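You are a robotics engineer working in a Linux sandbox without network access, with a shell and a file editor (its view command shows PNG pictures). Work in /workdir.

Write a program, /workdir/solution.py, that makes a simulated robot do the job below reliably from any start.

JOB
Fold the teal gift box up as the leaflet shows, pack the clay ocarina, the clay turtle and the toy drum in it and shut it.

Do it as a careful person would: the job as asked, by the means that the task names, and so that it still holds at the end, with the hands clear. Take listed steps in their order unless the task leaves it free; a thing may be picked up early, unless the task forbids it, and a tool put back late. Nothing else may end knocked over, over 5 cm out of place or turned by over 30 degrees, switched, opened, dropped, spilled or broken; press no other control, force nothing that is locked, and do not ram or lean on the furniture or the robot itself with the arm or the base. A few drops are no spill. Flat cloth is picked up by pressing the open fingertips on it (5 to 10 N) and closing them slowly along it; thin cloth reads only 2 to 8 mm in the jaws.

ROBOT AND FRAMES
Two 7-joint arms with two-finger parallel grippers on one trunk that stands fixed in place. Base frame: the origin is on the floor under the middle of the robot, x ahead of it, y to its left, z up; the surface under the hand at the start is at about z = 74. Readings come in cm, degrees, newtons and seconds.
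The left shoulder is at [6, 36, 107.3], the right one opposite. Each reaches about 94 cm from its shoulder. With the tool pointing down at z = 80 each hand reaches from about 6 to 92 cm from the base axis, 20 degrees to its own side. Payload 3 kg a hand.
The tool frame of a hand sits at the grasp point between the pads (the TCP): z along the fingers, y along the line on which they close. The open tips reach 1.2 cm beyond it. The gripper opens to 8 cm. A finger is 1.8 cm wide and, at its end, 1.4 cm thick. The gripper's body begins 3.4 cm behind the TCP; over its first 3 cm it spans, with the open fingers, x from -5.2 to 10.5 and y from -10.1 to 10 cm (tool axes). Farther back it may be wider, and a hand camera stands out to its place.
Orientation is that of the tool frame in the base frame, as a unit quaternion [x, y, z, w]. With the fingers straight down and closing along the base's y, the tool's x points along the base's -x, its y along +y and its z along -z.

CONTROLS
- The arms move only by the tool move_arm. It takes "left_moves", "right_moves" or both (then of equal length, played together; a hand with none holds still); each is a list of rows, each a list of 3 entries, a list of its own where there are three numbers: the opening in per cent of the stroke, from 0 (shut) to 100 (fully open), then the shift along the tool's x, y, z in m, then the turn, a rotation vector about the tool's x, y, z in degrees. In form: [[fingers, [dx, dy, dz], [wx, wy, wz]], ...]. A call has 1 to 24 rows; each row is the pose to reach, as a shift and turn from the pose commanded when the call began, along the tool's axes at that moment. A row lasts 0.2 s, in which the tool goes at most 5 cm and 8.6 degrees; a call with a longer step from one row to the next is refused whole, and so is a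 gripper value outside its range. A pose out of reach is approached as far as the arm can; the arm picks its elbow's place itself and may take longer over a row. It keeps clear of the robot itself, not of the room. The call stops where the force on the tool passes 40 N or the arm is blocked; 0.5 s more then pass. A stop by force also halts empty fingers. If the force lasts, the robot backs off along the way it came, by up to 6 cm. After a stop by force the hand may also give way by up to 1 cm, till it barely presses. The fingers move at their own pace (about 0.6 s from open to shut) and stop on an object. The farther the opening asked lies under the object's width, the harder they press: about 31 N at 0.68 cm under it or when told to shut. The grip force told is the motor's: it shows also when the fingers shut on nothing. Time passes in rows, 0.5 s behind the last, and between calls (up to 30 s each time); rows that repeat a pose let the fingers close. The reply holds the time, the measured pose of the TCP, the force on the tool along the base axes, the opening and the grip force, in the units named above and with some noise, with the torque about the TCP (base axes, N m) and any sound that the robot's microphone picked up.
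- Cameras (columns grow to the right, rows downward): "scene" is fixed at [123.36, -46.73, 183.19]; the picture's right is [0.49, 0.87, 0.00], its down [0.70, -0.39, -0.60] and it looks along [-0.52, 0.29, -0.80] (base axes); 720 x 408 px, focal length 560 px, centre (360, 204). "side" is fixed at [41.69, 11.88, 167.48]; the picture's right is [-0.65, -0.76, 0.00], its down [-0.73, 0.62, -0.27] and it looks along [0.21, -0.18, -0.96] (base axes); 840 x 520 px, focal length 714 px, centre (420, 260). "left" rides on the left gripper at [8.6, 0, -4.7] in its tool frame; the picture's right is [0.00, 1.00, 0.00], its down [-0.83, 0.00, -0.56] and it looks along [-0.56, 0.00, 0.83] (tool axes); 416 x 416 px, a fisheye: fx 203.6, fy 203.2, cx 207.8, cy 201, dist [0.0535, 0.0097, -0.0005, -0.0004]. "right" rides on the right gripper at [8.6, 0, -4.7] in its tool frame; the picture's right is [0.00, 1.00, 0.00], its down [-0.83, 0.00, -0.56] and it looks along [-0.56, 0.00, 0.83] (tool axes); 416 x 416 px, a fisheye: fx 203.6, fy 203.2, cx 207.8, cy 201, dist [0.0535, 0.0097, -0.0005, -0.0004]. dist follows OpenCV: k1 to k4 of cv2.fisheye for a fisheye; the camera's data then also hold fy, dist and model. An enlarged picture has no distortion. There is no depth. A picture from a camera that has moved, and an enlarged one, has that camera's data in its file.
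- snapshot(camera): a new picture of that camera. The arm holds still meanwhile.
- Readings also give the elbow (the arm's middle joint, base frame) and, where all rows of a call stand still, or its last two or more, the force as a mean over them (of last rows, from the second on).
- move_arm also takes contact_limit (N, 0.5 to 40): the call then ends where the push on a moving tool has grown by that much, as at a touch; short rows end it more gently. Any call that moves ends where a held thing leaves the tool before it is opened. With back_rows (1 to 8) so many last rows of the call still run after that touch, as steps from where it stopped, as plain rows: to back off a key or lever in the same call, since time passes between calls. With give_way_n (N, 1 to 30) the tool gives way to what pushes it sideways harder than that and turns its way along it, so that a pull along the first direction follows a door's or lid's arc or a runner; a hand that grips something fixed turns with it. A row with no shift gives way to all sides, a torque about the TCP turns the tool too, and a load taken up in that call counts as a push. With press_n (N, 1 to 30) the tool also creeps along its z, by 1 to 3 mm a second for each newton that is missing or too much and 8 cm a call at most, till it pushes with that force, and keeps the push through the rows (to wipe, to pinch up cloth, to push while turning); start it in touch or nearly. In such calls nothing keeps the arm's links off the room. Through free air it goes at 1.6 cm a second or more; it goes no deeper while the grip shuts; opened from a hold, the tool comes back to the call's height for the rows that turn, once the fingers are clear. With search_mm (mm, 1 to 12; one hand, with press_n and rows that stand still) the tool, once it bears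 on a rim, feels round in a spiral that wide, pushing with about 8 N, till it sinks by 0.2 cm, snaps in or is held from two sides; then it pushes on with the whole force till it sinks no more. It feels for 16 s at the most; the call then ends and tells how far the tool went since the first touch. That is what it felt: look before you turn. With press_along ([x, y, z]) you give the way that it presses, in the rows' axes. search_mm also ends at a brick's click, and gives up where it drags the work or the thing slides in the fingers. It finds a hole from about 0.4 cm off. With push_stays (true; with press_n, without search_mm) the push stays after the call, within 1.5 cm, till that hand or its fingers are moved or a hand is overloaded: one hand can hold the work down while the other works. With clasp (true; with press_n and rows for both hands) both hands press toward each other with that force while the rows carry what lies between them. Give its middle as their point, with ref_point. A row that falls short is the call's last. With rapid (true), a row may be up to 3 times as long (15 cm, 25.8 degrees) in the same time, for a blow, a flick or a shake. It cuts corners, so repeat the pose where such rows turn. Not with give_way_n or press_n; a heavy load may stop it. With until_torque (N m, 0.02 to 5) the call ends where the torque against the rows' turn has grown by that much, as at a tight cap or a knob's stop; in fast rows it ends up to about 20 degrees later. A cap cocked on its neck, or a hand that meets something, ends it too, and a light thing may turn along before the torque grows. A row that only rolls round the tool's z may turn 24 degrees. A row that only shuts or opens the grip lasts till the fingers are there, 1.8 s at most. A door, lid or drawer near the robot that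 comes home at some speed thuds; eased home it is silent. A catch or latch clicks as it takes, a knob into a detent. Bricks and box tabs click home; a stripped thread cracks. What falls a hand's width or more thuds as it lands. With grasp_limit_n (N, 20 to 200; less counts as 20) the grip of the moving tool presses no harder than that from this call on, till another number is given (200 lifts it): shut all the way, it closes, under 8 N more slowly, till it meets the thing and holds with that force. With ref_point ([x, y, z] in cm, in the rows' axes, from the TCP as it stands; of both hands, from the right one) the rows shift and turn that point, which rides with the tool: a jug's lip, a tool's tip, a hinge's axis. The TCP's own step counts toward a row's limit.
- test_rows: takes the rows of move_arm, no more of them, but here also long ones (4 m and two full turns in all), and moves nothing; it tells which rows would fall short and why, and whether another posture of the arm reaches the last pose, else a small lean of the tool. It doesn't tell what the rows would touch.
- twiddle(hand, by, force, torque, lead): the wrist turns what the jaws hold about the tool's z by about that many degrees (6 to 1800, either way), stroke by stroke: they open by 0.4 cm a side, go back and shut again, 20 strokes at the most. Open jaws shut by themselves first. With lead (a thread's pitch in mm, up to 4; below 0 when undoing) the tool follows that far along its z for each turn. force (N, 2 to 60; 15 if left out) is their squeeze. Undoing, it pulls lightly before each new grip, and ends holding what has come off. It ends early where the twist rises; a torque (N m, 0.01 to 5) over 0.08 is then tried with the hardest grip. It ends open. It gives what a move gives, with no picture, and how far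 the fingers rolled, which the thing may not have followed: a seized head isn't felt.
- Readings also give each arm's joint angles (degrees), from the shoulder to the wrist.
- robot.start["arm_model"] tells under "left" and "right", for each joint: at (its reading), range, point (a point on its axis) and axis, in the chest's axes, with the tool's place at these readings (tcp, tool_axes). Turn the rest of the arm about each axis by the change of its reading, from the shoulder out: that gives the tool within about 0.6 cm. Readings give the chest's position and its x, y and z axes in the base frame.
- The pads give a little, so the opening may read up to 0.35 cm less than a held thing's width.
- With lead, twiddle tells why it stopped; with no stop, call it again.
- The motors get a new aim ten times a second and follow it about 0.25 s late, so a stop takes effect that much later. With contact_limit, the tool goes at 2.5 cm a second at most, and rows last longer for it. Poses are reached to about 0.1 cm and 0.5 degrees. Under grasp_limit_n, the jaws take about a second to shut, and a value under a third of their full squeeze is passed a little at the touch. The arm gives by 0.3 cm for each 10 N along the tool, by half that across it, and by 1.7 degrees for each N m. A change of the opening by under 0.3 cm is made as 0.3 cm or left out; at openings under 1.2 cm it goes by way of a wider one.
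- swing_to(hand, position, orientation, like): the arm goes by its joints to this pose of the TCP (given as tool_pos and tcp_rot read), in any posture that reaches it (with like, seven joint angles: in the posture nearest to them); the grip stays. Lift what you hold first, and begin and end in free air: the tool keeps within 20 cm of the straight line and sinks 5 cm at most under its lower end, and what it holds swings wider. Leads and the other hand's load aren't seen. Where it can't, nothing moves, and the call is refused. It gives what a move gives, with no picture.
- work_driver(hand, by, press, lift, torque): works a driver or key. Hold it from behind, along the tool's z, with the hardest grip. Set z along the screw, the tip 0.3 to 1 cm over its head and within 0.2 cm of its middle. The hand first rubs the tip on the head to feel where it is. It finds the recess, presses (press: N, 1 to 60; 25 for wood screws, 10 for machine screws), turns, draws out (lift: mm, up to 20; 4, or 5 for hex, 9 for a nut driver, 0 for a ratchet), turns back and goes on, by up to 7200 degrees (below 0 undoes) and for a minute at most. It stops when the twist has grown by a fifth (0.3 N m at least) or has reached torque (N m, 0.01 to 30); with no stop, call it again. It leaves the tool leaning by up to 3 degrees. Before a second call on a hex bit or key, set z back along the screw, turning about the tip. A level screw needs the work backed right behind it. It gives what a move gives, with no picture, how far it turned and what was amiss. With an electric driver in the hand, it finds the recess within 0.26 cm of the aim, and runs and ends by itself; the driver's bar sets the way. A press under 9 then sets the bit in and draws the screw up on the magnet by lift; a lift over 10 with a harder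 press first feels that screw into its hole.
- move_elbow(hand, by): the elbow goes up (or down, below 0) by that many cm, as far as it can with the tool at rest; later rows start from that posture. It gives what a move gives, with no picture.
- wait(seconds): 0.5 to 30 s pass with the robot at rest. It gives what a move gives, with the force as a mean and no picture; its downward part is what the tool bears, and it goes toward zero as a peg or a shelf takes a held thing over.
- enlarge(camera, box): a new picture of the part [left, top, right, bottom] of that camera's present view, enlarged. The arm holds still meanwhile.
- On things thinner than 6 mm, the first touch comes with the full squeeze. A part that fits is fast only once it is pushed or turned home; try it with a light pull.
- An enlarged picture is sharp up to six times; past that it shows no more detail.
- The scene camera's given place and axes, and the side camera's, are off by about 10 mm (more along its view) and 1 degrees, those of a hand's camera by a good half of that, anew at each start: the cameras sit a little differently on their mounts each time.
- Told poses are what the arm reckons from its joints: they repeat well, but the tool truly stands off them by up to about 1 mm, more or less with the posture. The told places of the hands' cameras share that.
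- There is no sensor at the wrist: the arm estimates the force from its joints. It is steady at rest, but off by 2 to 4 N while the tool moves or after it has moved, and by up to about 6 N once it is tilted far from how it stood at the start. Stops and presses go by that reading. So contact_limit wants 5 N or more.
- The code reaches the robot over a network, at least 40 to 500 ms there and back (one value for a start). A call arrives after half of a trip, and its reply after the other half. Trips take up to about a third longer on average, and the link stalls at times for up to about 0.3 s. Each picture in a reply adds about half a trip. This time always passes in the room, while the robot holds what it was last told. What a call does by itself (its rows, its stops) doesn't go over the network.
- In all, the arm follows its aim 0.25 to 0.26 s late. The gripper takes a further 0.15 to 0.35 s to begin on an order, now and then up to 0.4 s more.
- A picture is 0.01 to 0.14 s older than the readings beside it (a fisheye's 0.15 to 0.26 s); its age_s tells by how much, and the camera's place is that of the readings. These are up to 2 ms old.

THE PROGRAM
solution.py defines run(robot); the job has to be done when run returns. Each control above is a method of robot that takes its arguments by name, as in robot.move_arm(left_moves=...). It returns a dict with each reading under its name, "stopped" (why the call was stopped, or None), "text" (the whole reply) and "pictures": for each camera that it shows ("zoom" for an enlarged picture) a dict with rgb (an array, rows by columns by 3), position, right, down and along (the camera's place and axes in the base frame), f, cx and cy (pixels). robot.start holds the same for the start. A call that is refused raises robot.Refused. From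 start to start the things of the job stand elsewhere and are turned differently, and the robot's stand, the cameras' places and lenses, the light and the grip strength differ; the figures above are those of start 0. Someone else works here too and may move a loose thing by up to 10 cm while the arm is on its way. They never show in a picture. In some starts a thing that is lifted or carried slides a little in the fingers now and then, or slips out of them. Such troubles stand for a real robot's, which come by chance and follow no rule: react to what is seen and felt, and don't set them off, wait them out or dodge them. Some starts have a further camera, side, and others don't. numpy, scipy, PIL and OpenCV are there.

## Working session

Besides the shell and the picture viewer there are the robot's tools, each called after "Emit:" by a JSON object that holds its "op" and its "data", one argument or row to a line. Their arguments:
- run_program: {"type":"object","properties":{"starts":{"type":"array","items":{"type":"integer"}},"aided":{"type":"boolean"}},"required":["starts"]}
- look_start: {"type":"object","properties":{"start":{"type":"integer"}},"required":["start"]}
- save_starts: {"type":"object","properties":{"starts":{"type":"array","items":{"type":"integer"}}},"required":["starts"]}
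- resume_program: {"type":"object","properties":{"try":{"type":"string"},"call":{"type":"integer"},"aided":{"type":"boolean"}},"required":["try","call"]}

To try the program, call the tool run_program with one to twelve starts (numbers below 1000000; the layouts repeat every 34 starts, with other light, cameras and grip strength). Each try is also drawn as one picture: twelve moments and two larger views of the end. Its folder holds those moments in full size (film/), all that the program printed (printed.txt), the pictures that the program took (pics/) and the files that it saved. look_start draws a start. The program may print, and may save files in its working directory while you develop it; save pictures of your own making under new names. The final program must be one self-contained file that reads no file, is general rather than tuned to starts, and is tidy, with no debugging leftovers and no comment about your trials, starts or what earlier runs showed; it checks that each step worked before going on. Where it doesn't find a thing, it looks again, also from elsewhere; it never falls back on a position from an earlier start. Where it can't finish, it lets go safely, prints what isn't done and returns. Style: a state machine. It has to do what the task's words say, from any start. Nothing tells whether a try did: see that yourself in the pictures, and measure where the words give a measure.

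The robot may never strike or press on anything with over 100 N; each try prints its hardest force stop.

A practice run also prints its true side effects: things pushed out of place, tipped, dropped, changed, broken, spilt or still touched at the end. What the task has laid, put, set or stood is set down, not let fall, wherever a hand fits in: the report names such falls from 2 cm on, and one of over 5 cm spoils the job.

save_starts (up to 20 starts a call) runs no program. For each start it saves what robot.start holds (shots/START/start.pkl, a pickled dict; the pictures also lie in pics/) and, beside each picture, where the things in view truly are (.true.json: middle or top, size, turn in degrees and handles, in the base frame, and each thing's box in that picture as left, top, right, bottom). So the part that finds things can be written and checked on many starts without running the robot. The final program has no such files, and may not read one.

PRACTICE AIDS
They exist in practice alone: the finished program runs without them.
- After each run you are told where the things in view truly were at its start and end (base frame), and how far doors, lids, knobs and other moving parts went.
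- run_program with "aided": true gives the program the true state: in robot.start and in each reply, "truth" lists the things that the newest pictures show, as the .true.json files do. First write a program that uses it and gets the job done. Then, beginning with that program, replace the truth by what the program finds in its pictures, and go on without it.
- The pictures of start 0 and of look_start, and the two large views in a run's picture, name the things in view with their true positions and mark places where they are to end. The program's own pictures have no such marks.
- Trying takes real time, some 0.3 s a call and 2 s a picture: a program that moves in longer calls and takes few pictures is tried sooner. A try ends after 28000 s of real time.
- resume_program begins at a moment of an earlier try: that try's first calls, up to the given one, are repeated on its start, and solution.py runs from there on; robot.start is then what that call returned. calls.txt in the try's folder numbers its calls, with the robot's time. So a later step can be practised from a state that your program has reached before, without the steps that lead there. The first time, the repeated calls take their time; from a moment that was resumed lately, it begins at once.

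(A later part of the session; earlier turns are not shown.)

Emit:
{"op": "run_program", "data": {
  "starts": [137,138,139,140,142,143,144,145,147,148,149,150],
  "aided": false
}}

```text
start 137: the program ran to its end; ended at 806 s after 390 calls; force stops 0; side effects: none; picture: runs/102_start137/film.png
truly, at the start (base frame, cm): teal gift box middle [67.4, -13.9, 74.1], turned 68.0 degrees; clay ocarina middle [76.5, 2.9, 75.1], turned -22.0 degrees; teal gift box inside top [67.3, -13.8, 74.3], turned 68.0 degrees; clay turtle middle [64.3, 7.5, 75.1], turned 23.0 degrees; toy drum middle [52.4, 9.5, 75.1], turned 103.0 degrees; leaflet middle [60.0, 24.4, 87.3], turned -2.0 degrees; teal gift box left back ear middle [54.7, -19.8, 74.1], turned to 0.0 degrees (shut 90.0, open 0.0); teal gift box left lid wing middle [46.2, -15.3, 74.1], turned to 0.0 degrees (shut 90.0, open 0.0); teal gift box left side middle [63.7, -23.4, 74.1], turned to -0.0 degrees (shut 90.0, open 0.0); teal gift box lid middle [49.9, -6.9, 74.1], turned to 0.0 degrees (shut 90.0, open 0.0); teal gift box back wall middle [58.4, -10.3, 74.1], turned to -0.0 degrees (shut 90.0, open 0.0); teal gift box lid flap middle [41.7, -3.7, 74.1], turned to 0.0 degrees (shut 90.0, open 0.0); teal gift box right lid wing middle [52.9, 1.7, 74.1], turned to 0.0 degrees (shut 90.0, open 0.0); teal gift box left front ear middle [72.7, -27.0, 74.1], turned to -0.0 degrees (shut 90.0, open 0.0); teal gift box right back ear middle [62.2, -0.9, 74.1], turned to 0.0 degrees (shut 90.0, open 0.0); teal gift box front wall middle [76.5, -17.5, 74.1], turned to -0.0 degrees (shut 90.0, open 0.0)
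truly, at the end (base frame, cm): teal gift box middle [58.8, -4.2, 74.1], turned 89.0 degrees; clay ocarina middle [57.2, -7.7, 75.4], turned -89.0 degrees; teal gift box inside top [58.7, -4.2, 74.3], turned 89.0 degrees; clay turtle middle [57.0, -2.1, 75.4], turned -118.0 degrees; toy drum middle [61.8, -3.9, 75.4], turned 8.0 degrees; leaflet middle [60.0, 24.4, 87.3], turned -2.0 degrees; teal gift box right lid wing middle [58.5, 3.0, 77.1], turned to 90.8 degrees (shut 90.0, open 0.0); teal gift box left lid wing middle [58.3, -11.3, 77.1], turned to 91.5 degrees (shut 90.0, open 0.0); teal gift box right side middle [58.9, 3.5, 76.7], turned to 89.5 degrees (shut 90.0, open 0.0); teal gift box left side middle [58.7, -11.9, 76.7], turned to 90.1 degrees (shut 90.0, open 0.0); teal gift box lid middle [58.1, -4.2, 79.1], turned to 94.0 degrees (shut 90.0, open 0.0); teal gift box right back ear middle [52.1, 0.7, 76.7], turned to 89.7 degrees (shut 90.0, open 0.0); teal gift box wall top middle [65.7, -4.3, 79.3], turned to 82.1 degrees (shut 90.0, open 0.0); teal gift box left back ear middle [51.9, -8.9, 76.7], turned to 89.5 degrees (shut 90.0, open 0.0); teal gift box right front ear middle [65.7, 0.4, 76.7], turned to 89.6 degrees (shut 90.0, open 0.0); teal gift box left front ear middle [65.6, -9.0, 76.7], turned to 89.6 degrees (shut 90.0, open 0.0)
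truly, parts that move: teal gift box left back ear turns from 90 (shut) to 0 (open) degrees: 0 at the start, -45.9 to 167.3 on the way, 89.5 at the end; teal gift box left lid wing turns from 90 (shut) to 0 (open) degrees: 0 at the start, 0 to 171.9 on the way, 91.5 at the end; teal gift box left side turns from 90 (shut) to 0 (open) degrees: -0 at the start, -0 to 152.1 on the way, 90.1 at the end; teal gift box lid turns from 90 (shut) to 0 (open) degrees: 0 at the start, -0.6 to 94 on the way, 94 at the end; teal gift box back wall turns from 90 (shut) to 0 (open) degrees: -0 at the start, -0.7 to 90.5 on the way, 86.5 at the end; teal gift box lid flap turns from 90 (shut) to 0 (open) degrees: 0 at the start, 0 to 116 on the way, 85.8 at the end; teal gift box right lid wing turns from 90 (shut) to 0 (open) degrees: 0 at the start, 0 to 171.2 on the way, 90.8 at the end; teal gift box left front ear turns from 90 (shut) to 0 (open) degrees: -0 at the start, -46 to 163.7 on the way, 89.6 at the end
The box is folded, packed and shut.

start 138: the program ran to its end; ended at 793 s after 384 calls; force stops 0; side effects: none; picture: runs/102_start138/film.png
truly, at the start (base frame, cm): teal gift box middle [59.5, -3.9, 74.1], turned 91.0 degrees; clay ocarina middle [64.4, 14.5, 75.1], turned -19.0 degrees; teal gift box inside top [59.3, -3.9, 74.3], turned 91.0 degrees; clay turtle middle [65.9, 21.5, 75.1], turned 170.0 degrees; toy drum middle [43.8, 14.4, 75.1], turned 152.0 degrees; leaflet middle [59.8, 38.0, 87.3], turned 5.0 degrees; teal gift box left front ear middle [69.5, -13.9, 74.1], turned to -0.0 degrees (shut 90.0, open 0.0); teal gift box left side middle [59.7, -14.1, 74.1], turned to -0.0 degrees (shut 90.0, open 0.0); teal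 gift box front wall middle [69.2, -3.7, 74.1], turned to -0.0 degrees (shut 90.0, open 0.0); teal gift box wall top middle [72.1, -3.6, 74.1], turned to -0.0 degrees (shut 90.0, open 0.0); teal gift box inner wall middle [74.9, -3.5, 74.1], turned to 0.0 degrees (shut 90.0, open 0.0); teal gift box left back ear middle [50.0, -14.4, 74.1], turned to 0.0 degrees (shut 90.0, open 0.0); teal gift box back wall middle [49.7, -4.2, 74.1], turned to -0.0 degrees (shut 90.0, open 0.0); teal gift box right front ear middle [68.9, 6.5, 74.1], turned to -0.0 degrees (shut 90.0, open 0.0); teal gift box right side middle [59.2, 6.3, 74.1], turned to -0.0 degrees (shut 90.0, open 0.0); flute pipe middle [90.8, -4.0, 79.5], turned 0.0 degrees
truly, at the end (base frame, cm): teal gift box middle [59.1, -2.9, 74.1], turned 89.0 degrees; clay ocarina middle [57.3, -6.4, 75.4], turned -43.0 degrees; teal gift box inside top [59.0, -2.9, 74.3], turned 89.0 degrees; clay turtle middle [57.5, 1.0, 75.4], turned 109.0 degrees; toy drum middle [62.3, -3.6, 75.4], turned -86.0 degrees; teal gift box right lid wing middle [58.7, 4.3, 77.0], turned to 90.1 degrees (shut 90.0, open 0.0); teal gift box left lid wing middle [58.5, -10.0, 77.0], turned to 91.2 degrees (shut 90.0, open 0.0); teal gift box right side middle [59.2, 4.8, 76.7], turned to 89.7 degrees (shut 90.0, open 0.0); teal gift box left side middle [59.0, -10.5, 76.7], turned to 90.9 degrees (shut 90.0, open 0.0); teal gift box lid middle [58.4, -2.9, 79.0], turned to 94.8 degrees (shut 90.0, open 0.0); teal gift box right back ear middle [52.3, 2.0, 76.7], turned to 89.5 degrees (shut 90.0, open 0.0); teal gift box left back ear middle [52.2, -7.5, 76.7], turned to 89.5 degrees (shut 90.0, open 0.0); teal gift box wall top middle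 [66.0, -3.0, 79.3], turned to 87.7 degrees (shut 90.0, open 0.0); teal gift box right front ear middle [66.0, 1.8, 76.7], turned to 89.6 degrees (shut 90.0, open 0.0); teal gift box left front ear middle [65.9, -7.6, 76.7], turned to 89.6 degrees (shut 90.0, open 0.0); teal gift box back wall middle [51.9, -2.8, 76.7], turned to 87.7 degrees (shut 90.0, open 0.0)
truly, parts that move: teal gift box left front ear turns from 90 (shut) to 0 (open) degrees: -0 at the start, -44.3 to 161.6 on the way, 89.6 at the end; teal gift box left side turns from 90 (shut) to 0 (open) degrees: -0 at the start, -4.5 to 151.7 on the way, 90.9 at the end; teal gift box front wall turns from 90 (shut) to 0 (open) degrees: -0 at the start, -0 to 90.2 on the way, 89.4 at the end; teal gift box wall top turns from 90 (shut) to 0 (open) degrees: -0 at the start, -0 to 97.6 on the way, 87.7 at the end; teal gift box inner wall turns from 90 (shut) to 0 (open) degrees: 0 at the start, -3.2 to 109.9 on the way, 91.5 at the end; teal gift box left back ear turns from 90 (shut) to 0 (open) degrees: 0 at the start, -44.2 to 165.8 on the way, 89.5 at the end; teal gift box back wall turns from 90 (shut) to 0 (open) degrees: -0 at the start, -1 to 90.5 on the way, 87.7 at the end; teal gift box right front ear turns from 90 (shut) to 0 (open) degrees: -0 at the start, -47.7 to 160.9 on the way, 89.6 at the end
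The box is folded, packed and shut.

start 139: the program ran to its end; ended at 790 s after 386 calls; force stops 0; side effects: none; picture: runs/102_start139/film.png
truly, at the start (base frame, cm): teal gift box middle [55.8, 0.8, 74.1], turned 71.0 degrees; clay ocarina middle [68.6, 21.2, 75.1], turned -109.0 degrees; teal gift box inside top [55.6, 0.8, 74.3], turned 71.0 degrees; clay turtle middle [55.6, 24.5, 75.1], turned -91.0 degrees; toy drum middle [45.1, 23.7, 75.1], turned -163.0 degrees; leaflet middle [52.6, 39.6, 87.3], turned 1.0 degrees; teal gift box left side middle [52.5, -8.9, 74.1], turned to -0.0 degrees (shut 90.0, open 0.0); teal gift box left front ear middle [61.7, -12.0, 74.1], turned to -0.0 degrees (shut 90.0, open 0.0); teal gift box left back ear middle [43.3, -5.8, 74.1], turned to 0.0 degrees (shut 90.0, open 0.0); teal gift box front wall middle [65.0, -2.4, 74.1], turned to -0.0 degrees (shut 90.0, open 0.0); teal gift box wall top middle [67.7, -3.3, 74.1], turned to -0.0 degrees (shut 90.0, open 0.0); teal gift box inner wall middle [70.4, -4.2, 74.1], turned to -0.0 degrees (shut 90.0, open 0.0); teal gift box right lid wing middle [40.5, 15.6, 74.1], turned to 0.0 degrees (shut 90.0, open 0.0); teal gift box back wall middle [46.6, 3.9, 74.1], turned to -0.0 degrees (shut 90.0, open 0.0); teal gift box right back ear middle [49.9, 13.5, 74.1], turned to 0.0 degrees (shut 90.0, open 0.0); teal gift box left lid wing middle [34.6, -1.7, 74.1], turned to 0.0 degrees (shut 90.0, open 0.0)
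truly, at the end (base frame, cm): teal gift box middle [62.6, 3.8, 74.1], turned 89.0 degrees; clay ocarina middle [61.2, 0.4, 75.4], turned -92.0 degrees; teal gift box inside top [62.4, 3.8, 74.3], turned 89.0 degrees; clay turtle middle [61.2, 7.2, 75.4], turned 82.0 degrees; toy drum middle [66.0, 4.8, 75.4], turned 128.0 degrees; teal gift box right lid wing middle [62.3, 11.0, 77.1], turned to 90.5 degrees (shut 90.0, open 0.0); teal gift box left lid wing middle [62.0, -3.4, 77.1], turned to 89.4 degrees (shut 90.0, open 0.0); teal gift box right side middle [62.8, 11.4, 76.7], turned to 89.5 degrees (shut 90.0, open 0.0); teal gift box left side middle [62.4, -3.9, 76.7], turned to 89.5 degrees (shut 90.0, open 0.0); teal gift box lid middle [61.9, 3.8, 79.0], turned to 94.1 degrees (shut 90.0, open 0.0); teal gift box right back ear middle [55.9, 8.7, 76.7], turned to 89.4 degrees (shut 90.0, open 0.0); teal gift box left back ear middle [55.6, -0.9, 76.7], turned to 89.5 degrees (shut 90.0, open 0.0); teal gift box wall top middle [69.4, 3.6, 79.3], turned to 85.0 degrees (shut 90.0, open 0.0); teal gift box left front ear middle [69.3, -1.1, 76.7], turned to 89.6 degrees (shut 90.0, open 0.0); teal gift box right front ear middle [69.5, 8.3, 76.7], turned to 89.6 degrees (shut 90.0, open 0.0); leaflet middle [52.6, 39.6, 87.3], turned 1.0 degrees
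truly, parts that move: teal gift box left side turns from 90 (shut) to 0 (open) degrees: -0 at the start, -5.9 to 151.9 on the way, 89.5 at the end; teal gift box left front ear turns from 90 (shut) to 0 (open) degrees: -0 at the start, -45.3 to 157.8 on the way, 89.6 at the end; teal gift box left back ear turns from 90 (shut) to 0 (open) degrees: 0 at the start, -45.2 to 162.4 on the way, 89.5 at the end; teal gift box front wall turns from 90 (shut) to 0 (open) degrees: -0 at the start, -0 to 90.5 on the way, 89.5 at the end; teal gift box wall top turns from 90 (shut) to 0 (open) degrees: -0 at the start, -0 to 98.2 on the way, 85 at the end; teal gift box inner wall turns from 90 (shut) to 0 (open) degrees: -0 at the start, -2.3 to 110.1 on the way, 94.1 at the end; teal gift box right lid wing turns from 90 (shut) to 0 (open) degrees: 0 at the start, 0 to 171.9 on the way, 90.5 at the end; teal gift box back wall turns from 90 (shut) to 0 (open) degrees: -0 at the start, -0.8 to 90.5 on the way, 86.5 at the end
The box is folded, packed and shut.

start 140: the program ran to its end; ended at 770 s after 372 calls; force stops 0; side effects: none; picture: runs/102_start140/film.png
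truly, at the start (base frame, cm): teal gift box middle [68.2, -17.6, 74.1], turned 110.0 degrees; clay ocarina middle [81.9, 5.6, 75.1], turned 27.0 degrees; teal gift box inside top [68.0, -17.7, 74.3], turned 110.0 degrees; clay turtle middle [66.3, 3.2, 75.1], turned 109.0 degrees; toy drum middle [51.9, 2.4, 75.1], turned 13.0 degrees; leaflet middle [63.7, 20.2, 87.3], turned -1.0 degrees; teal gift box left lid wing middle [53.1, -32.7, 74.1], turned to 0.0 degrees (shut 90.0, open 0.0); teal gift box left back ear middle [62.5, -30.5, 74.1], turned to 0.0 degrees (shut 90.0, open 0.0); teal gift box lid middle [50.3, -24.0, 74.1], turned to 0.0 degrees (shut 90.0, open 0.0); teal gift box back wall middle [59.0, -20.9, 74.1], turned to -0.0 degrees (shut 90.0, open 0.0); teal gift box lid flap middle [42.1, -26.9, 74.1], turned to 0.0 degrees (shut 90.0, open 0.0); teal gift box left side middle [71.6, -27.3, 74.1], turned to -0.0 degrees (shut 90.0, open 0.0); teal gift box right lid wing middle [47.0, -15.5, 74.1], turned to 0.0 degrees (shut 90.0, open 0.0); teal gift box right front ear middle [74.0, -4.8, 74.1], turned to -0.0 degrees (shut 90.0, open 0.0); teal gift box right back ear middle [55.6, -11.3, 74.1], turned to 0.0 degrees (shut 90.0, open 0.0); teal gift box right side middle [64.8, -8.0, 74.1], turned to -0.0 degrees (shut 90.0, open 0.0)
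truly, at the end (base frame, cm): teal gift box middle [57.0, -7.3, 74.1], turned 89.0 degrees; clay ocarina middle [55.5, -10.6, 75.4], turned 73.0 degrees; teal gift box inside top [56.9, -7.3, 74.3], turned 89.0 degrees; clay turtle middle [55.3, -3.7, 75.4], turned 95.0 degrees; toy drum middle [60.1, -8.0, 75.4], turned 156.0 degrees; leaflet middle [63.7, 20.2, 87.3], turned -1.0 degrees; teal gift box right lid wing middle [56.7, -0.1, 77.1], turned to 91.2 degrees (shut 90.0, open 0.0); teal gift box left lid wing middle [56.5, -14.4, 77.1], turned to 92.0 degrees (shut 90.0, open 0.0); teal gift box right side middle [57.1, 0.4, 76.7], turned to 89.6 degrees (shut 90.0, open 0.0); teal gift box left side middle [56.9, -15.0, 76.7], turned to 89.6 degrees (shut 90.0, open 0.0); teal gift box lid middle [56.3, -7.3, 79.0], turned to 94.4 degrees (shut 90.0, open 0.0); teal gift box right back ear middle [50.3, -2.4, 76.7], turned to 89.6 degrees (shut 90.0, open 0.0); teal gift box left back ear middle [50.1, -12.0, 76.7], turned to 89.5 degrees (shut 90.0, open 0.0); teal gift box wall top middle [63.9, -7.4, 79.3], turned to 84.1 degrees (shut 90.0, open 0.0); teal gift box left front ear middle [63.8, -12.1, 76.7], turned to 89.6 degrees (shut 90.0, open 0.0); teal gift box right front ear middle [63.9, -2.6, 76.7], turned to 89.6 degrees (shut 90.0, open 0.0)
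truly, parts that move: teal gift box left lid wing turns from 90 (shut) to 0 (open) degrees: 0 at the start, 0 to 172 on the way, 92 at the end; teal gift box left back ear turns from 90 (shut) to 0 (open) degrees: 0 at the start, -47.2 to 164.3 on the way, 89.5 at the end; teal gift box lid turns from 90 (shut) to 0 (open) degrees: 0 at the start, -0.7 to 94.4 on the way, 94.4 at the end; teal gift box back wall turns from 90 (shut) to 0 (open) degrees: -0 at the start, -0.2 to 90.5 on the way, 86.6 at the end; teal gift box lid flap turns from 90 (shut) to 0 (open) degrees: 0 at the start, 0 to 108.9 on the way, 85.4 at the end; teal gift box left side turns from 90 (shut) to 0 (open) degrees: -0 at the start, -0 to 152.5 on the way, 89.6 at the end; teal gift box right lid wing turns from 90 (shut) to 0 (open) degrees: 0 at the start, 0 to 171.4 on the way, 91.2 at the end; teal gift box right front ear turns from 90 (shut) to 0 (open) degrees: -0 at the start, -38.3 to 161 on the way, 89.6 at the end
The box is folded, packed and shut.

start 142: the program ran to its end; ended at 934 s after 384 calls; force stops 0; side effects: none; picture: runs/102_start142/film.png
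truly, at the start (base frame, cm): teal gift box middle [51.8, -1.6, 74.1], turned -114.0 degrees; clay ocarina middle [69.7, 21.8, 75.1], turned -45.0 degrees; teal gift box inside top [52.0, -1.7, 74.3], turned -114.0 degrees; clay turtle middle [70.3, 11.7, 75.1], turned -14.0 degrees; toy drum middle [61.8, 17.7, 75.1], turned 70.0 degrees; teal gift box right back ear middle [56.4, -14.9, 74.1], turned to 0.0 degrees (shut 90.0, open 0.0); teal gift box back wall middle [60.7, -5.6, 74.1], turned to -0.0 degrees (shut 90.0, open 0.0); leaflet middle [58.5, 37.2, 87.3], turned 2.0 degrees; teal gift box right side middle [47.6, -10.9, 74.1], turned to -0.0 degrees (shut 90.0, open 0.0); teal gift box right lid wing middle [65.6, -17.8, 74.1], turned to 0.0 degrees (shut 90.0, open 0.0); teal gift box lid middle [69.1, -9.4, 74.1], turned to 0.0 degrees (shut 90.0, open 0.0); teal gift box left front ear middle [47.1, 11.7, 74.1], turned to -0.0 degrees (shut 90.0, open 0.0); teal gift box left back ear middle [64.8, 3.7, 74.1], turned to 0.0 degrees (shut 90.0, open 0.0); teal gift box left side middle [56.0, 7.7, 74.1], turned to -0.0 degrees (shut 90.0, open 0.0); teal gift box left lid wing middle [73.1, -1.2, 74.1], turned to 0.0 degrees (shut 90.0, open 0.0); teal gift box right front ear middle [38.7, -6.9, 74.1], turned to -0.0 degrees (shut 90.0, open 0.0)
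truly, at the end (base frame, cm): teal gift box middle [56.5, -4.4, 74.1], turned 90.0 degrees; clay ocarina middle [54.9, -1.9, 75.4], turned 92.0 degrees; teal gift box inside top [56.4, -4.4, 74.3], turned 90.0 degrees; clay turtle middle [56.1, -7.2, 75.4], turned 62.0 degrees; toy drum middle [59.5, -3.7, 76.0], turned 144.0 degrees; teal gift box right lid wing middle [56.1, 2.7, 77.0], turned to 92.4 degrees (shut 90.0, open 0.0); teal gift box left lid wing middle [56.0, -11.5, 77.0], turned to 92.6 degrees (shut 90.0, open 0.0); teal gift box right side middle [56.6, 3.2, 76.7], turned to 89.7 degrees (shut 90.0, open 0.0); teal gift box left side middle [56.5, -12.0, 76.7], turned to 91.4 degrees (shut 90.0, open 0.0); teal gift box lid middle [55.8, -4.4, 78.9], turned to 94.9 degrees (shut 90.0, open 0.0); teal gift box right back ear middle [49.7, 0.4, 76.7], turned to 89.5 degrees (shut 90.0, open 0.0); teal gift box wall top middle [63.4, -4.5, 79.3], turned to 87.9 degrees (shut 90.0, open 0.0); teal gift box left back ear middle [49.7, -9.1, 76.6], turned to 89.5 degrees (shut 90.0, open 0.0); teal gift box right front ear middle [63.4, 0.3, 76.7], turned to 89.6 degrees (shut 90.0, open 0.0); teal gift box left front ear middle [63.3, -9.1, 76.6], turned to 89.6 degrees (shut 90.0, open 0.0); teal gift box back wall middle [49.3, -4.4, 76.7], turned to 87.7 degrees (shut 90.0, open 0.0)
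truly, parts that move: teal gift box right back ear turns from 90 (shut) to 0 (open) degrees: 0 at the start, -52.8 to 163.2 on the way, 89.5 at the end; teal gift box back wall turns from 90 (shut) to 0 (open) degrees: -0 at the start, -0.1 to 90.5 on the way, 87.7 at the end; teal gift box right side turns from 90 (shut) to 0 (open) degrees: -0 at the start, -8.6 to 154 on the way, 89.7 at the end; teal gift box right lid wing turns from 90 (shut) to 0 (open) degrees: 0 at the start, 0 to 170.8 on the way, 92.4 at the end; teal gift box lid turns from 90 (shut) to 0 (open) degrees: 0 at the start, -0.6 to 94.9 on the way, 94.9 at the end; teal gift box left front ear turns from 90 (shut) to 0 (open) degrees: -0 at the start, -48 to 165.6 on the way, 89.6 at the end; teal gift box left back ear turns from 90 (shut) to 0 (open) degrees: 0 at the start, -48 to 165.2 on the way, 89.5 at the end; teal gift box left side turns from 90 (shut) to 0 (open) degrees: -0 at the start, -0 to 152.6 on the way, 91.4 at the end
Trouble with inner wall: the right hand slipped off the ears
The box is folded, packed and shut.

start 143: the program ran to its end; ended at 836 s after 391 calls; force stops 1, the hardest at 40 N; side effects: none; picture: runs/102_start143/film.png
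truly, at the start (base frame, cm): teal gift box middle [64.8, -2.4, 74.1], turned 94.0 degrees; clay ocarina middle [75.9, 15.2, 75.1], turned -32.0 degrees; teal gift box inside top [64.6, -2.4, 74.3], turned 94.0 degrees; clay turtle middle [62.1, 17.4, 75.1], turned 91.0 degrees; toy drum middle [46.2, 12.8, 75.1], turned 102.0 degrees; teal gift box left side middle [65.5, -12.6, 74.1], turned to -0.0 degrees (shut 90.0, open 0.0); teal gift box left front ear middle [75.2, -11.9, 74.1], turned to -0.0 degrees (shut 90.0, open 0.0); teal gift box left back ear middle [55.8, -13.2, 74.1], turned to 0.0 degrees (shut 90.0, open 0.0); teal gift box front wall middle [74.5, -1.7, 74.1], turned to -0.0 degrees (shut 90.0, open 0.0); leaflet middle [61.4, 37.6, 87.3], turned 0.0 degrees; teal gift box back wall middle [55.0, -3.0, 74.1], turned to -0.0 degrees (shut 90.0, open 0.0); teal gift box wall top middle [77.3, -1.5, 74.1], turned to -0.0 degrees (shut 90.0, open 0.0); teal gift box inner wall middle [80.2, -1.3, 74.1], turned to -0.0 degrees (shut 90.0, open 0.0); teal gift box right side middle [64.0, 7.8, 74.1], turned to -0.0 degrees (shut 90.0, open 0.0); flute pipe middle [90.8, -4.0, 79.5], turned 0.0 degrees; teal gift box left lid wing middle [46.2, -12.8, 74.1], turned to 0.0 degrees (shut 90.0, open 0.0)
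truly, at the end (base frame, cm): teal gift box middle [59.8, -2.3, 74.1], turned 88.0 degrees; clay ocarina middle [58.4, -5.7, 75.4], turned -90.0 degrees; teal gift box inside top [59.6, -2.3, 74.3], turned 88.0 degrees; clay turtle middle [58.4, 1.0, 75.4], turned 85.0 degrees; toy drum middle [63.0, -2.5, 75.4], turned -143.0 degrees; teal gift box right lid wing middle [59.5, 4.8, 77.0], turned to 92.1 degrees (shut 90.0, open 0.0); teal gift box left lid wing middle [59.1, -9.4, 77.0], turned to 91.7 degrees (shut 90.0, open 0.0); teal gift box right side middle [60.0, 5.3, 76.7], turned to 90.7 degrees (shut 90.0, open 0.0); teal gift box left side middle [59.6, -10.0, 76.7], turned to 89.9 degrees (shut 90.0, open 0.0); teal gift box lid middle [59.1, -2.3, 78.9], turned to 95.0 degrees (shut 90.0, open 0.0); teal gift box right back ear middle [53.1, 2.6, 76.7], turned to 89.5 degrees (shut 90.0, open 0.0); teal gift box left back ear middle [52.8, -6.9, 76.7], turned to 89.5 degrees (shut 90.0, open 0.0); teal gift box wall top middle [66.7, -2.5, 79.3], turned to 89.4 degrees (shut 90.0, open 0.0); teal gift box left front ear middle [66.5, -7.2, 76.7], turned to 89.6 degrees (shut 90.0, open 0.0); teal gift box right front ear middle [66.8, 2.2, 76.7], turned to 89.6 degrees (shut 90.0, open 0.0); teal gift box back wall middle [52.5, -2.1, 76.7], turned to 87.7 degrees (shut 90.0, open 0.0)
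truly, parts that move: teal gift box left side turns from 90 (shut) to 0 (open) degrees: -0 at the start, -6.1 to 151.7 on the way, 89.9 at the end; teal gift box left front ear turns from 90 (shut) to 0 (open) degrees: -0 at the start, -44.6 to 161.2 on the way, 89.6 at the end; teal gift box left back ear turns from 90 (shut) to 0 (open) degrees: 0 at the start, -44.5 to 162.6 on the way, 89.5 at the end; teal gift box front wall turns from 90 (shut) to 0 (open) degrees: -0 at the start, -0 to 90.5 on the way, 89.4 at the end; teal gift box back wall turns from 90 (shut) to 0 (open) degrees: -0 at the start, -0.6 to 90.5 on the way, 87.7 at the end; teal gift box wall top turns from 90 (shut) to 0 (open) degrees: -0 at the start, -0 to 98.2 on the way, 89.4 at the end; teal gift box inner wall turns from 90 (shut) to 0 (open) degrees: -0 at the start, -2.8 to 110.4 on the way, 89.8 at the end; teal gift box right side turns from 90 (shut) to 0 (open) degrees: -0 at the start, -0 to 152.1 on the way, 90.7 at the end
The box is folded, packed and shut.

start 144: the program ran to its end; ended at 883 s after 386 calls; force stops 0; side effects: none; picture: runs/102_start144/film.png
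truly, at the start (base frame, cm): teal gift box middle [62.2, -10.6, 74.1], turned 80.0 degrees; clay ocarina middle [73.4, 9.6, 75.1], turned -92.0 degrees; teal gift box inside top [62.0, -10.5, 74.3], turned 80.0 degrees; clay turtle middle [58.0, 13.9, 75.1], turned -79.0 degrees; toy drum middle [44.3, 12.0, 75.1], turned 73.0 degrees; leaflet middle [66.1, 29.1, 87.3], turned 2.0 degrees; teal gift box left side middle [60.5, -20.6, 74.1], turned to -0.0 degrees (shut 90.0, open 0.0); teal gift box left front ear middle [70.1, -22.3, 74.1], turned to -0.0 degrees (shut 90.0, open 0.0); teal gift box front wall middle [71.8, -12.2, 74.1], turned to -0.0 degrees (shut 90.0, open 0.0); teal gift box right back ear middle [54.4, 1.1, 74.1], turned to 0.0 degrees (shut 90.0, open 0.0); teal gift box left back ear middle [50.9, -19.0, 74.1], turned to 0.0 degrees (shut 90.0, open 0.0); teal gift box wall top middle [74.6, -12.7, 74.1], turned to -0.0 degrees (shut 90.0, open 0.0); teal gift box inner wall middle [77.4, -13.2, 74.1], turned to -0.0 degrees (shut 90.0, open 0.0); teal gift box back wall middle [52.6, -8.9, 74.1], turned to -0.0 degrees (shut 90.0, open 0.0); teal gift box right side middle [63.9, -0.5, 74.1], turned to -0.0 degrees (shut 90.0, open 0.0); teal gift box right lid wing middle [44.8, 1.7, 74.1], turned to 0.0 degrees (shut 90.0, open 0.0)
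truly, at the end (base frame, cm): teal gift box middle [59.6, -3.5, 74.1], turned 90.0 degrees; clay ocarina middle [58.5, -6.7, 75.4], turned -93.0 degrees; teal gift box inside top [59.5, -3.5, 74.3], turned 90.0 degrees; clay turtle middle [58.1, 0.3, 75.4], turned 89.0 degrees; toy drum middle [63.3, -2.2, 75.4], turned 140.0 degrees; teal gift box left lid wing middle [59.1, -10.6, 77.0], turned to 92.7 degrees (shut 90.0, open 0.0); teal gift box left side middle [59.6, -11.2, 76.7], turned to 90.6 degrees (shut 90.0, open 0.0); teal gift box right lid wing middle [59.2, 3.6, 77.0], turned to 93.1 degrees (shut 90.0, open 0.0); teal gift box right side middle [59.7, 4.1, 76.7], turned to 90.4 degrees (shut 90.0, open 0.0); leaflet middle [66.1, 29.1, 87.3], turned 2.0 degrees; teal gift box lid middle [58.9, -3.5, 78.9], turned to 95.0 degrees (shut 90.0, open 0.0); teal gift box left back ear middle [52.8, -8.3, 76.7], turned to 89.5 degrees (shut 90.0, open 0.0); teal gift box right back ear middle [52.8, 1.3, 76.7], turned to 89.5 degrees (shut 90.0, open 0.0); teal gift box wall top middle [66.5, -3.5, 79.3], turned to 86.6 degrees (shut 90.0, open 0.0); teal gift box left front ear middle [66.5, -8.2, 76.7], turned to 89.6 degrees (shut 90.0, open 0.0); teal gift box right front ear middle [66.5, 1.2, 76.7], turned to 89.6 degrees (shut 90.0, open 0.0)
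truly, parts that move: teal gift box left side turns from 90 (shut) to 0 (open) degrees: -0 at the start, -0 to 152.3 on the way, 90.6 at the end; teal gift box left front ear turns from 90 (shut) to 0 (open) degrees: -0 at the start, -46.7 to 164.1 on the way, 89.6 at the end; teal gift box front wall turns from 90 (shut) to 0 (open) degrees: -0 at the start, -0 to 90.2 on the way, 89.4 at the end; teal gift box right back ear turns from 90 (shut) to 0 (open) degrees: 0 at the start, -44.4 to 162.1 on the way, 89.5 at the end; teal gift box left back ear turns from 90 (shut) to 0 (open) degrees: 0 at the start, -46.6 to 163.4 on the way, 89.5 at the end; teal gift box wall top turns from 90 (shut) to 0 (open) degrees: -0 at the start, -0 to 97.5 on the way, 86.6 at the end; teal gift box inner wall turns from 90 (shut) to 0 (open) degrees: -0 at the start, -3 to 109.7 on the way, 92.6 at the end; teal gift box back wall turns from 90 (shut) to 0 (open) degrees: -0 at the start, -1.1 to 90.5 on the way, 87.7 at the end
The box is folded, packed and shut.

start 145: the program ran to its end; ended at 837 s after 389 calls; force stops 0; side effects: none; picture: runs/102_start145/film.png
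truly, at the start (base frame, cm): teal gift box middle [51.4, -10.8, 74.1], turned 108.0 degrees; clay ocarina middle [72.5, 4.1, 75.1], turned 40.0 degrees; teal gift box inside top [51.2, -10.9, 74.3], turned 108.0 degrees; clay turtle middle [52.6, 6.5, 75.1], turned -141.0 degrees; toy drum middle [40.8, 9.4, 75.1], turned -163.0 degrees; leaflet middle [47.4, 25.2, 87.3], turned 1.0 degrees; teal gift box left back ear middle [45.4, -23.5, 74.1], turned to 0.0 degrees (shut 90.0, open 0.0); teal gift box left side middle [54.6, -20.5, 74.1], turned to -0.0 degrees (shut 90.0, open 0.0); teal gift box left lid wing middle [36.0, -25.5, 74.1], turned to 0.0 degrees (shut 90.0, open 0.0); teal gift box back wall middle [42.1, -13.9, 74.1], turned to -0.0 degrees (shut 90.0, open 0.0); teal gift box lid middle [33.4, -16.7, 74.1], turned to 0.0 degrees (shut 90.0, open 0.0); teal gift box left front ear middle [63.8, -17.4, 74.1], turned to -0.0 degrees (shut 90.0, open 0.0); teal gift box right front ear middle [57.4, 1.9, 74.1], turned to -0.0 degrees (shut 90.0, open 0.0); teal gift box lid flap middle [25.1, -19.5, 74.1], turned to 0.0 degrees (shut 90.0, open 0.0); teal gift box front wall middle [60.6, -7.8, 74.1], turned to -0.0 degrees (shut 90.0, open 0.0); teal gift box right side middle [48.2, -1.1, 74.1], turned to -0.0 degrees (shut 90.0, open 0.0)
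truly, at the end (base frame, cm): teal gift box middle [58.1, -5.3, 74.1], turned 89.0 degrees; clay ocarina middle [56.4, -8.6, 75.4], turned 89.0 degrees; teal gift box inside top [57.9, -5.3, 74.3], turned 89.0 degrees; clay turtle middle [56.5, -3.0, 75.4], turned -86.0 degrees; toy drum middle [61.1, -5.8, 75.4], turned -43.0 degrees; teal gift box left lid wing middle [57.5, -12.5, 77.1], turned to 91.3 degrees (shut 90.0, open 0.0); teal gift box right lid wing middle [57.7, 1.8, 77.1], turned to 91.3 degrees (shut 90.0, open 0.0); teal gift box left side middle [58.0, -12.9, 76.7], turned to 91.0 degrees (shut 90.0, open 0.0); leaflet middle [47.4, 25.2, 87.3], turned 1.0 degrees; teal gift box right side middle [58.1, 2.3, 76.7], turned to 90.2 degrees (shut 90.0, open 0.0); teal gift box lid middle [57.4, -5.3, 79.0], turned to 94.5 degrees (shut 90.0, open 0.0); teal gift box wall top middle [64.9, -5.4, 79.3], turned to 83.3 degrees (shut 90.0, open 0.0); teal gift box right back ear middle [51.3, -0.5, 76.7], turned to 89.5 degrees (shut 90.0, open 0.0); teal gift box left back ear middle [51.2, -10.0, 76.6], turned to 89.5 degrees (shut 90.0, open 0.0); teal gift box left front ear middle [64.9, -10.1, 76.6], turned to 89.6 degrees (shut 90.0, open 0.0); teal gift box right front ear middle [64.9, -0.7, 76.7], turned to 89.6 degrees (shut 90.0, open 0.0)
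truly, parts that move: teal gift box left back ear turns from 90 (shut) to 0 (open) degrees: 0 at the start, -49 to 167.6 on the way, 89.5 at the end; teal gift box left side turns from 90 (shut) to 0 (open) degrees: -0 at the start, -0 to 152.9 on the way, 91 at the end; teal gift box left lid wing turns from 90 (shut) to 0 (open) degrees: 0 at the start, 0 to 171.5 on the way, 91.3 at the end; teal gift box back wall turns from 90 (shut) to 0 (open) degrees: -0 at the start, -0.9 to 90.5 on the way, 87.7 at the end; teal gift box lid turns from 90 (shut) to 0 (open) degrees: 0 at the start, -0.6 to 94.5 on the way, 94.5 at the end; teal gift box left front ear turns from 90 (shut) to 0 (open) degrees: -0 at the start, -49 to 163.1 on the way, 89.6 at the end; teal gift box right front ear turns from 90 (shut) to 0 (open) degrees: -0 at the start, -44 to 162.5 on the way, 89.6 at the end; teal gift box lid flap turns from 90 (shut) to 0 (open) degrees: 0 at the start, 0 to 106.3 on the way, 85.2 at the end
The box is folded, packed and shut.

start 147: the program ran to its end; ended at 755 s after 371 calls; force stops 0; side effects: none; picture: runs/102_start147/film.png
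truly, at the start (base frame, cm): teal gift box middle [63.3, -2.7, 74.1], turned 84.0 degrees; clay ocarina middle [84.6, 8.5, 75.1], turned 11.0 degrees; teal gift box inside top [63.1, -2.7, 74.3], turned 84.0 degrees; clay turtle middle [70.1, 14.5, 75.1], turned 0.0 degrees; toy drum middle [48.6, 15.7, 75.1], turned -156.0 degrees; leaflet middle [72.9, 32.4, 87.3], turned 7.0 degrees; teal gift box left back ear middle [52.7, -11.9, 74.1], turned to 0.0 degrees (shut 90.0, open 0.0); teal gift box left lid wing middle [43.3, -9.9, 74.1], turned to 0.0 degrees (shut 90.0, open 0.0); teal gift box left side middle [62.3, -12.9, 74.1], turned to -0.0 degrees (shut 90.0, open 0.0); teal gift box back wall middle [53.6, -1.8, 74.1], turned to -0.0 degrees (shut 90.0, open 0.0); teal gift box lid middle [44.5, -0.8, 74.1], turned to 0.0 degrees (shut 90.0, open 0.0); teal gift box left front ear middle [72.0, -13.8, 74.1], turned to -0.0 degrees (shut 90.0, open 0.0); teal gift box lid flap middle [35.8, 0.0, 74.1], turned to 0.0 degrees (shut 90.0, open 0.0); teal gift box front wall middle [73.0, -3.7, 74.1], turned to -0.0 degrees (shut 90.0, open 0.0); teal gift box right back ear middle [54.7, 8.4, 74.1], turned to 0.0 degrees (shut 90.0, open 0.0); teal gift box right lid wing middle [45.1, 8.3, 74.1], turned to 0.0 degrees (shut 90.0, open 0.0)
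truly, at the end (base frame, cm): teal gift box middle [61.8, 2.1, 74.1], turned 89.0 degrees; clay ocarina middle [60.4, -0.7, 75.4], turned 89.0 degrees; teal gift box inside top [61.6, 2.1, 74.3], turned 89.0 degrees; clay turtle middle [60.0, 4.6, 75.4], turned -139.0 degrees; toy drum middle [65.0, 2.0, 75.4], turned -58.0 degrees; teal gift box right lid wing middle [61.5, 9.3, 77.0], turned to 90.7 degrees (shut 90.0, open 0.0); teal gift box left lid wing middle [61.2, -5.0, 77.0], turned to 91.3 degrees (shut 90.0, open 0.0); teal gift box right side middle [62.0, 9.7, 76.7], turned to 90.1 degrees (shut 90.0, open 0.0); teal gift box left side middle [61.7, -5.5, 76.7], turned to 91.5 degrees (shut 90.0, open 0.0); leaflet middle [72.9, 32.4, 87.3], turned 7.0 degrees; teal gift box lid middle [61.1, 2.1, 79.0], turned to 94.6 degrees (shut 90.0, open 0.0); teal gift box right back ear middle [55.1, 7.0, 76.7], turned to 89.5 degrees (shut 90.0, open 0.0); teal gift box wall top middle [68.7, 2.0, 79.3], turned to 81.6 degrees (shut 90.0, open 0.0); teal gift box left back ear middle [54.9, -2.5, 76.6], turned to 89.5 degrees (shut 90.0, open 0.0); teal gift box right front ear middle [68.8, 6.7, 76.7], turned to 89.6 degrees (shut 90.0, open 0.0); teal gift box left front ear middle [68.6, -2.7, 76.6], turned to 89.6 degrees (shut 90.0, open 0.0)
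truly, parts that move: teal gift box left back ear turns from 90 (shut) to 0 (open) degrees: 0 at the start, -49.5 to 167.7 on the way, 89.5 at the end; teal gift box left lid wing turns from 90 (shut) to 0 (open) degrees: 0 at the start, 0 to 172 on the way, 91.3 at the end; teal gift box left side turns from 90 (shut) to 0 (open) degrees: -0 at the start, -0 to 153.1 on the way, 91.5 at the end; teal gift box back wall turns from 90 (shut) to 0 (open) degrees: -0 at the start, -0.2 to 90.5 on the way, 86.6 at the end; teal gift box lid turns from 90 (shut) to 0 (open) degrees: 0 at the start, -0.7 to 94.6 on the way, 94.6 at the end; teal gift box left front ear turns from 90 (shut) to 0 (open) degrees: -0 at the start, -49.5 to 165.3 on the way, 89.6 at the end; teal gift box lid flap turns from 90 (shut) to 0 (open) degrees: 0 at the start, 0 to 111 on the way, 85.2 at the end; teal gift box front wall turns from 90 (shut) to 0 (open) degrees: -0 at the start, -0 to 90.4 on the way, 89.5 at the end
The box is folded, packed and shut.

start 148: the program ran to its end; ended at 858 s after 416 calls; force stops 0; side effects: none; picture: runs/102_start148/film.png
truly, at the start (base frame, cm): teal gift box middle [67.3, -9.9, 74.1], turned 112.0 degrees; clay ocarina middle [76.1, 12.0, 75.1], turned -167.0 degrees; teal gift box inside top [67.1, -9.9, 74.3], turned 112.0 degrees; clay turtle middle [38.9, 10.4, 75.1], turned -169.0 degrees; toy drum middle [55.1, 8.5, 75.1], turned 104.0 degrees; leaflet middle [53.4, 29.8, 87.3], turned -1.0 degrees; teal gift box left lid wing middle [52.7, -25.4, 74.1], turned to 0.0 degrees (shut 90.0, open 0.0); teal gift box lid middle [49.7, -16.8, 74.1], turned to 0.0 degrees (shut 90.0, open 0.0); teal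 gift box lid flap middle [41.6, -20.0, 74.1], turned to 0.0 degrees (shut 90.0, open 0.0); teal gift box back wall middle [58.2, -13.4, 74.1], turned to -0.0 degrees (shut 90.0, open 0.0); teal gift box left back ear middle [62.0, -22.9, 74.1], turned to 0.0 degrees (shut 90.0, open 0.0); teal gift box right lid wing middle [46.0, -8.5, 74.1], turned to 0.0 degrees (shut 90.0, open 0.0); teal gift box right back ear middle [54.5, -3.9, 74.1], turned to 0.0 degrees (shut 90.0, open 0.0); teal gift box left side middle [71.0, -19.4, 74.1], turned to -0.0 degrees (shut 90.0, open 0.0); teal gift box right side middle [63.5, -0.4, 74.1], turned to -0.0 degrees (shut 90.0, open 0.0); teal gift box right front ear middle [72.6, 3.2, 74.1], turned to -0.0 degrees (shut 90.0, open 0.0)
truly, at the end (base frame, cm): teal gift box middle [59.1, -4.2, 74.1], turned 88.0 degrees; clay ocarina middle [57.4, -7.2, 75.4], turned 94.0 degrees; teal gift box inside top [58.9, -4.2, 74.3], turned 88.0 degrees; clay turtle middle [57.9, -1.3, 75.4], turned -46.0 degrees; toy drum middle [62.3, -4.9, 75.4], turned -149.0 degrees; teal gift box right lid wing middle [58.9, 3.0, 77.0], turned to 91.1 degrees (shut 90.0, open 0.0); teal gift box left lid wing middle [58.4, -11.4, 77.0], turned to 91.0 degrees (shut 90.0, open 0.0); teal gift box right side middle [59.4, 3.4, 76.7], turned to 89.6 degrees (shut 90.0, open 0.0); teal gift box left side middle [58.8, -11.9, 76.7], turned to 90.0 degrees (shut 90.0, open 0.0); leaflet middle [53.4, 29.8, 87.3], turned -1.0 degrees; teal gift box lid middle [58.4, -4.2, 79.0], turned to 94.6 degrees (shut 90.0, open 0.0); teal gift box right back ear middle [52.4, 0.8, 76.7], turned to 89.6 degrees (shut 90.0, open 0.0); teal gift box left back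 ear middle [52.1, -8.8, 76.7], turned to 89.5 degrees (shut 90.0, open 0.0); teal gift box wall top middle [66.0, -4.5, 79.3], turned to 83.6 degrees (shut 90.0, open 0.0); teal gift box left front ear middle [65.8, -9.2, 76.7], turned to 89.6 degrees (shut 90.0, open 0.0); teal gift box right front ear middle [66.1, 0.3, 76.7], turned to 89.6 degrees (shut 90.0, open 0.0)
truly, parts that move: teal gift box left lid wing turns from 90 (shut) to 0 (open) degrees: 0 at the start, 0 to 171.4 on the way, 91 at the end; teal gift box lid turns from 90 (shut) to 0 (open) degrees: 0 at the start, -0.6 to 94.6 on the way, 94.6 at the end; teal gift box lid flap turns from 90 (shut) to 0 (open) degrees: 0 at the start, 0 to 113.2 on the way, 85.1 at the end; teal gift box back wall turns from 90 (shut) to 0 (open) degrees: -0 at the start, -0.8 to 90.5 on the way, 87.7 at the end; teal gift box left back ear turns from 90 (shut) to 0 (open) degrees: 0 at the start, -61.1 to 164.8 on the way, 89.5 at the end; teal gift box right lid wing turns from 90 (shut) to 0 (open) degrees: 0 at the start, 0 to 171.4 on the way, 91.1 at the end; teal gift box right back ear turns from 90 (shut) to 0 (open) degrees: 0 at the start, -47.9 to 161.8 on the way, 89.6 at the end; teal gift box left side turns from 90 (shut) to 0 (open) degrees: -0 at the start, -0 to 156.4 on the way, 90 at the end
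The box is folded, packed and shut.

start 149: the program ran to its end; ended at 896 s after 410 calls; force stops 0; side effects: none; picture: runs/102_start149/film.png
truly, at the start (base frame, cm): teal gift box middle [59.4, -13.5, 74.1], turned 119.0 degrees; clay ocarina middle [81.0, 2.2, 75.1], turned -158.0 degrees; teal gift box inside top [59.2, -13.5, 74.3], turned 119.0 degrees; clay turtle middle [57.2, 5.9, 75.1], turned -14.0 degrees; toy drum middle [41.5, 2.3, 75.1], turned -47.0 degrees; leaflet middle [54.8, 28.2, 87.3], turned -3.0 degrees; teal gift box left back ear middle [55.8, -27.1, 74.1], turned to 0.0 degrees (shut 90.0, open 0.0); teal gift box left lid wing middle [46.9, -30.7, 74.1], turned to 0.0 degrees (shut 90.0, open 0.0); teal gift box right front ear middle [63.0, 0.2, 74.1], turned to -0.0 degrees (shut 90.0, open 0.0); teal gift box left side middle [64.3, -22.4, 74.1], turned to -0.0 degrees (shut 90.0, open 0.0); teal gift box back wall middle [50.9, -18.2, 74.1], turned to -0.0 degrees (shut 90.0, open 0.0); teal gift box lid middle [42.8, -22.6, 74.1], turned to -0.0 degrees (shut 90.0, open 0.0); teal gift box right side middle [54.5, -4.5, 74.1], turned to -0.0 degrees (shut 90.0, open 0.0); teal gift box left front ear middle [72.8, -17.7, 74.1], turned to -0.0 degrees (shut 90.0, open 0.0); teal gift box lid flap middle [35.1, -26.8, 74.1], turned to 0.0 degrees (shut 90.0, open 0.0); teal gift box right back ear middle [46.0, -9.2, 74.1], turned to 0.0 degrees (shut 90.0, open 0.0)
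truly, at the end (base frame, cm): teal gift box middle [57.0, -7.2, 74.1], turned 89.0 degrees; clay ocarina middle [55.8, -10.2, 75.4], turned -87.0 degrees; teal gift box inside top [56.9, -7.2, 74.3], turned 89.0 degrees; clay turtle middle [55.7, -4.8, 75.4], turned -86.0 degrees; toy drum middle [59.8, -6.8, 75.4], turned -80.0 degrees; teal gift box right lid wing middle [56.7, 0.0, 77.1], turned to 90.9 degrees (shut 90.0, open 0.0); teal gift box left lid wing middle [56.4, -14.3, 77.1], turned to 92.2 degrees (shut 90.0, open 0.0); teal gift box right side middle [57.2, 0.4, 76.7], turned to 89.6 degrees (shut 90.0, open 0.0); teal gift box left side middle [56.9, -14.8, 76.7], turned to 90.8 degrees (shut 90.0, open 0.0); teal gift box lid middle [56.3, -7.2, 79.0], turned to 94.2 degrees (shut 90.0, open 0.0); leaflet middle [54.8, 28.2, 87.3], turned -3.0 degrees; teal gift box right back ear middle [50.3, -2.3, 76.7], turned to 89.5 degrees (shut 90.0, open 0.0); teal gift box wall top middle [63.9, -7.4, 79.3], turned to 85.6 degrees (shut 90.0, open 0.0); teal gift box left back ear middle [50.1, -11.8, 76.7], turned to 89.5 degrees (shut 90.0, open 0.0); teal gift box left front ear middle [63.8, -12.0, 76.7], turned to 89.6 degrees (shut 90.0, open 0.0); teal gift box right front ear middle [64.0, -2.6, 76.7], turned to 89.6 degrees (shut 90.0, open 0.0)
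truly, parts that move: teal gift box left back ear turns from 90 (shut) to 0 (open) degrees: 0 at the start, -42.9 to 164.1 on the way, 89.5 at the end; teal gift box left lid wing turns from 90 (shut) to 0 (open) degrees: 0 at the start, 0 to 172 on the way, 92.2 at the end; teal gift box right front ear turns from 90 (shut) to 0 (open) degrees: -0 at the start, -41.3 to 160.6 on the way, 89.6 at the end; teal gift box left side turns from 90 (shut) to 0 (open) degrees: -0 at the start, -0 to 151.4 on the way, 90.8 at the end; teal gift box back wall turns from 90 (shut) to 0 (open) degrees: -0 at the start, -0.1 to 90.5 on the way, 86.6 at the end; teal gift box lid turns from 90 (shut) to 0 (open) degrees: -0 at the start, -0.9 to 94.2 on the way, 94.2 at the end; teal gift box right side turns from 90 (shut) to 0 (open) degrees: -0 at the start, -0 to 150.7 on the way, 89.6 at the end; teal gift box left front ear turns from 90 (shut) to 0 (open) degrees: -0 at the start, -43 to 162.2 on the way, 89.6 at the end
The box is folded, packed and shut.

start 150: the program ran to its end; ended at 915 s after 391 calls; force stops 0; side effects: none; picture: runs/102_start150/film.png
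truly, at the start (base frame, cm): teal gift box middle [65.2, -20.1, 74.1], turned 82.0 degrees; clay ocarina middle [85.2, -8.9, 75.1], turned 157.0 degrees; teal gift box inside top [65.1, -20.1, 74.3], turned 82.0 degrees; clay turtle middle [74.4, 0.4, 75.1], turned -6.0 degrees; toy drum middle [56.7, 1.0, 75.1], turned -29.0 degrees; leaflet middle [68.0, 18.8, 87.3], turned -3.0 degrees; teal gift box left side middle [63.8, -30.2, 74.1], turned to -0.0 degrees (shut 90.0, open 0.0); teal gift box left back ear middle [54.2, -28.8, 74.1], turned to 0.0 degrees (shut 90.0, open 0.0); teal gift box left front ear middle [73.4, -31.6, 74.1], turned to -0.0 degrees (shut 90.0, open 0.0); teal gift box back wall middle [55.6, -18.7, 74.1], turned to -0.0 degrees (shut 90.0, open 0.0); teal gift box front wall middle [74.9, -21.5, 74.1], turned to -0.0 degrees (shut 90.0, open 0.0); teal gift box left lid wing middle [44.9, -26.4, 74.1], turned to 0.0 degrees (shut 90.0, open 0.0); teal gift box wall top middle [77.7, -21.9, 74.1], turned to -0.0 degrees (shut 90.0, open 0.0); teal gift box lid middle [46.5, -17.4, 74.1], turned to 0.0 degrees (shut 90.0, open 0.0); teal gift box inner wall middle [80.5, -22.3, 74.1], turned to 0.0 degrees (shut 90.0, open 0.0); teal gift box right side middle [66.7, -10.0, 74.1], turned to -0.0 degrees (shut 90.0, open 0.0)
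truly, at the end (base frame, cm): teal gift box middle [57.7, -6.4, 74.1], turned 89.0 degrees; clay ocarina middle [56.4, -9.4, 75.4], turned -82.0 degrees; teal gift box inside top [57.5, -6.4, 74.3], turned 89.0 degrees; clay turtle middle [56.6, -3.2, 75.4], turned 47.0 degrees; toy drum middle [60.6, -5.9, 75.4], turned -114.0 degrees; leaflet middle [68.0, 18.8, 87.3], turned -3.0 degrees; teal gift box right lid wing middle [57.4, 0.7, 77.0], turned to 92.3 degrees (shut 90.0, open 0.0); teal gift box left lid wing middle [57.0, -13.5, 77.0], turned to 92.4 degrees (shut 90.0, open 0.0); teal gift box right side middle [57.9, 1.2, 76.7], turned to 90.4 degrees (shut 90.0, open 0.0); teal gift box left side middle [57.5, -14.0, 76.7], turned to 90.3 degrees (shut 90.0, open 0.0); teal gift box lid middle [57.0, -6.4, 78.9], turned to 95.0 degrees (shut 90.0, open 0.0); teal gift box right back ear middle [51.0, -1.5, 76.7], turned to 89.5 degrees (shut 90.0, open 0.0); teal gift box left back ear middle [50.7, -11.0, 76.7], turned to 89.5 degrees (shut 90.0, open 0.0); teal gift box wall top middle [64.5, -6.5, 79.3], turned to 83.7 degrees (shut 90.0, open 0.0); teal gift box left front ear middle [64.4, -11.2, 76.7], turned to 89.6 degrees (shut 90.0, open 0.0); teal gift box right front ear middle [64.6, -1.8, 76.7], turned to 89.6 degrees (shut 90.0, open 0.0)
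truly, parts that move: teal gift box left side turns from 90 (shut) to 0 (open) degrees: -0 at the start, -0 to 151.4 on the way, 90.3 at the end; teal gift box left back ear turns from 90 (shut) to 0 (open) degrees: 0 at the start, -43.2 to 168.3 on the way, 89.5 at the end; teal gift box left front ear turns from 90 (shut) to 0 (open) degrees: -0 at the start, -43.3 to 165.1 on the way, 89.6 at the end; teal gift box back wall turns from 90 (shut) to 0 (open) degrees: -0 at the start, -0.9 to 90.5 on the way, 87.7 at the end; teal gift box front wall turns from 90 (shut) to 0 (open) degrees: -0 at the start, -0 to 90.4 on the way, 89.5 at the end; teal gift box left lid wing turns from 90 (shut) to 0 (open) degrees: 0 at the start, 0 to 171.2 on the way, 92.4 at the end; teal gift box wall top turns from 90 (shut) to 0 (open) degrees: -0 at the start, -0 to 98.1 on the way, 83.7 at the end; teal gift box lid turns from 90 (shut) to 0 (open) degrees: 0 at the start, -0.7 to 95 on the way, 95 at the end
The box is folded, packed and shut.
```

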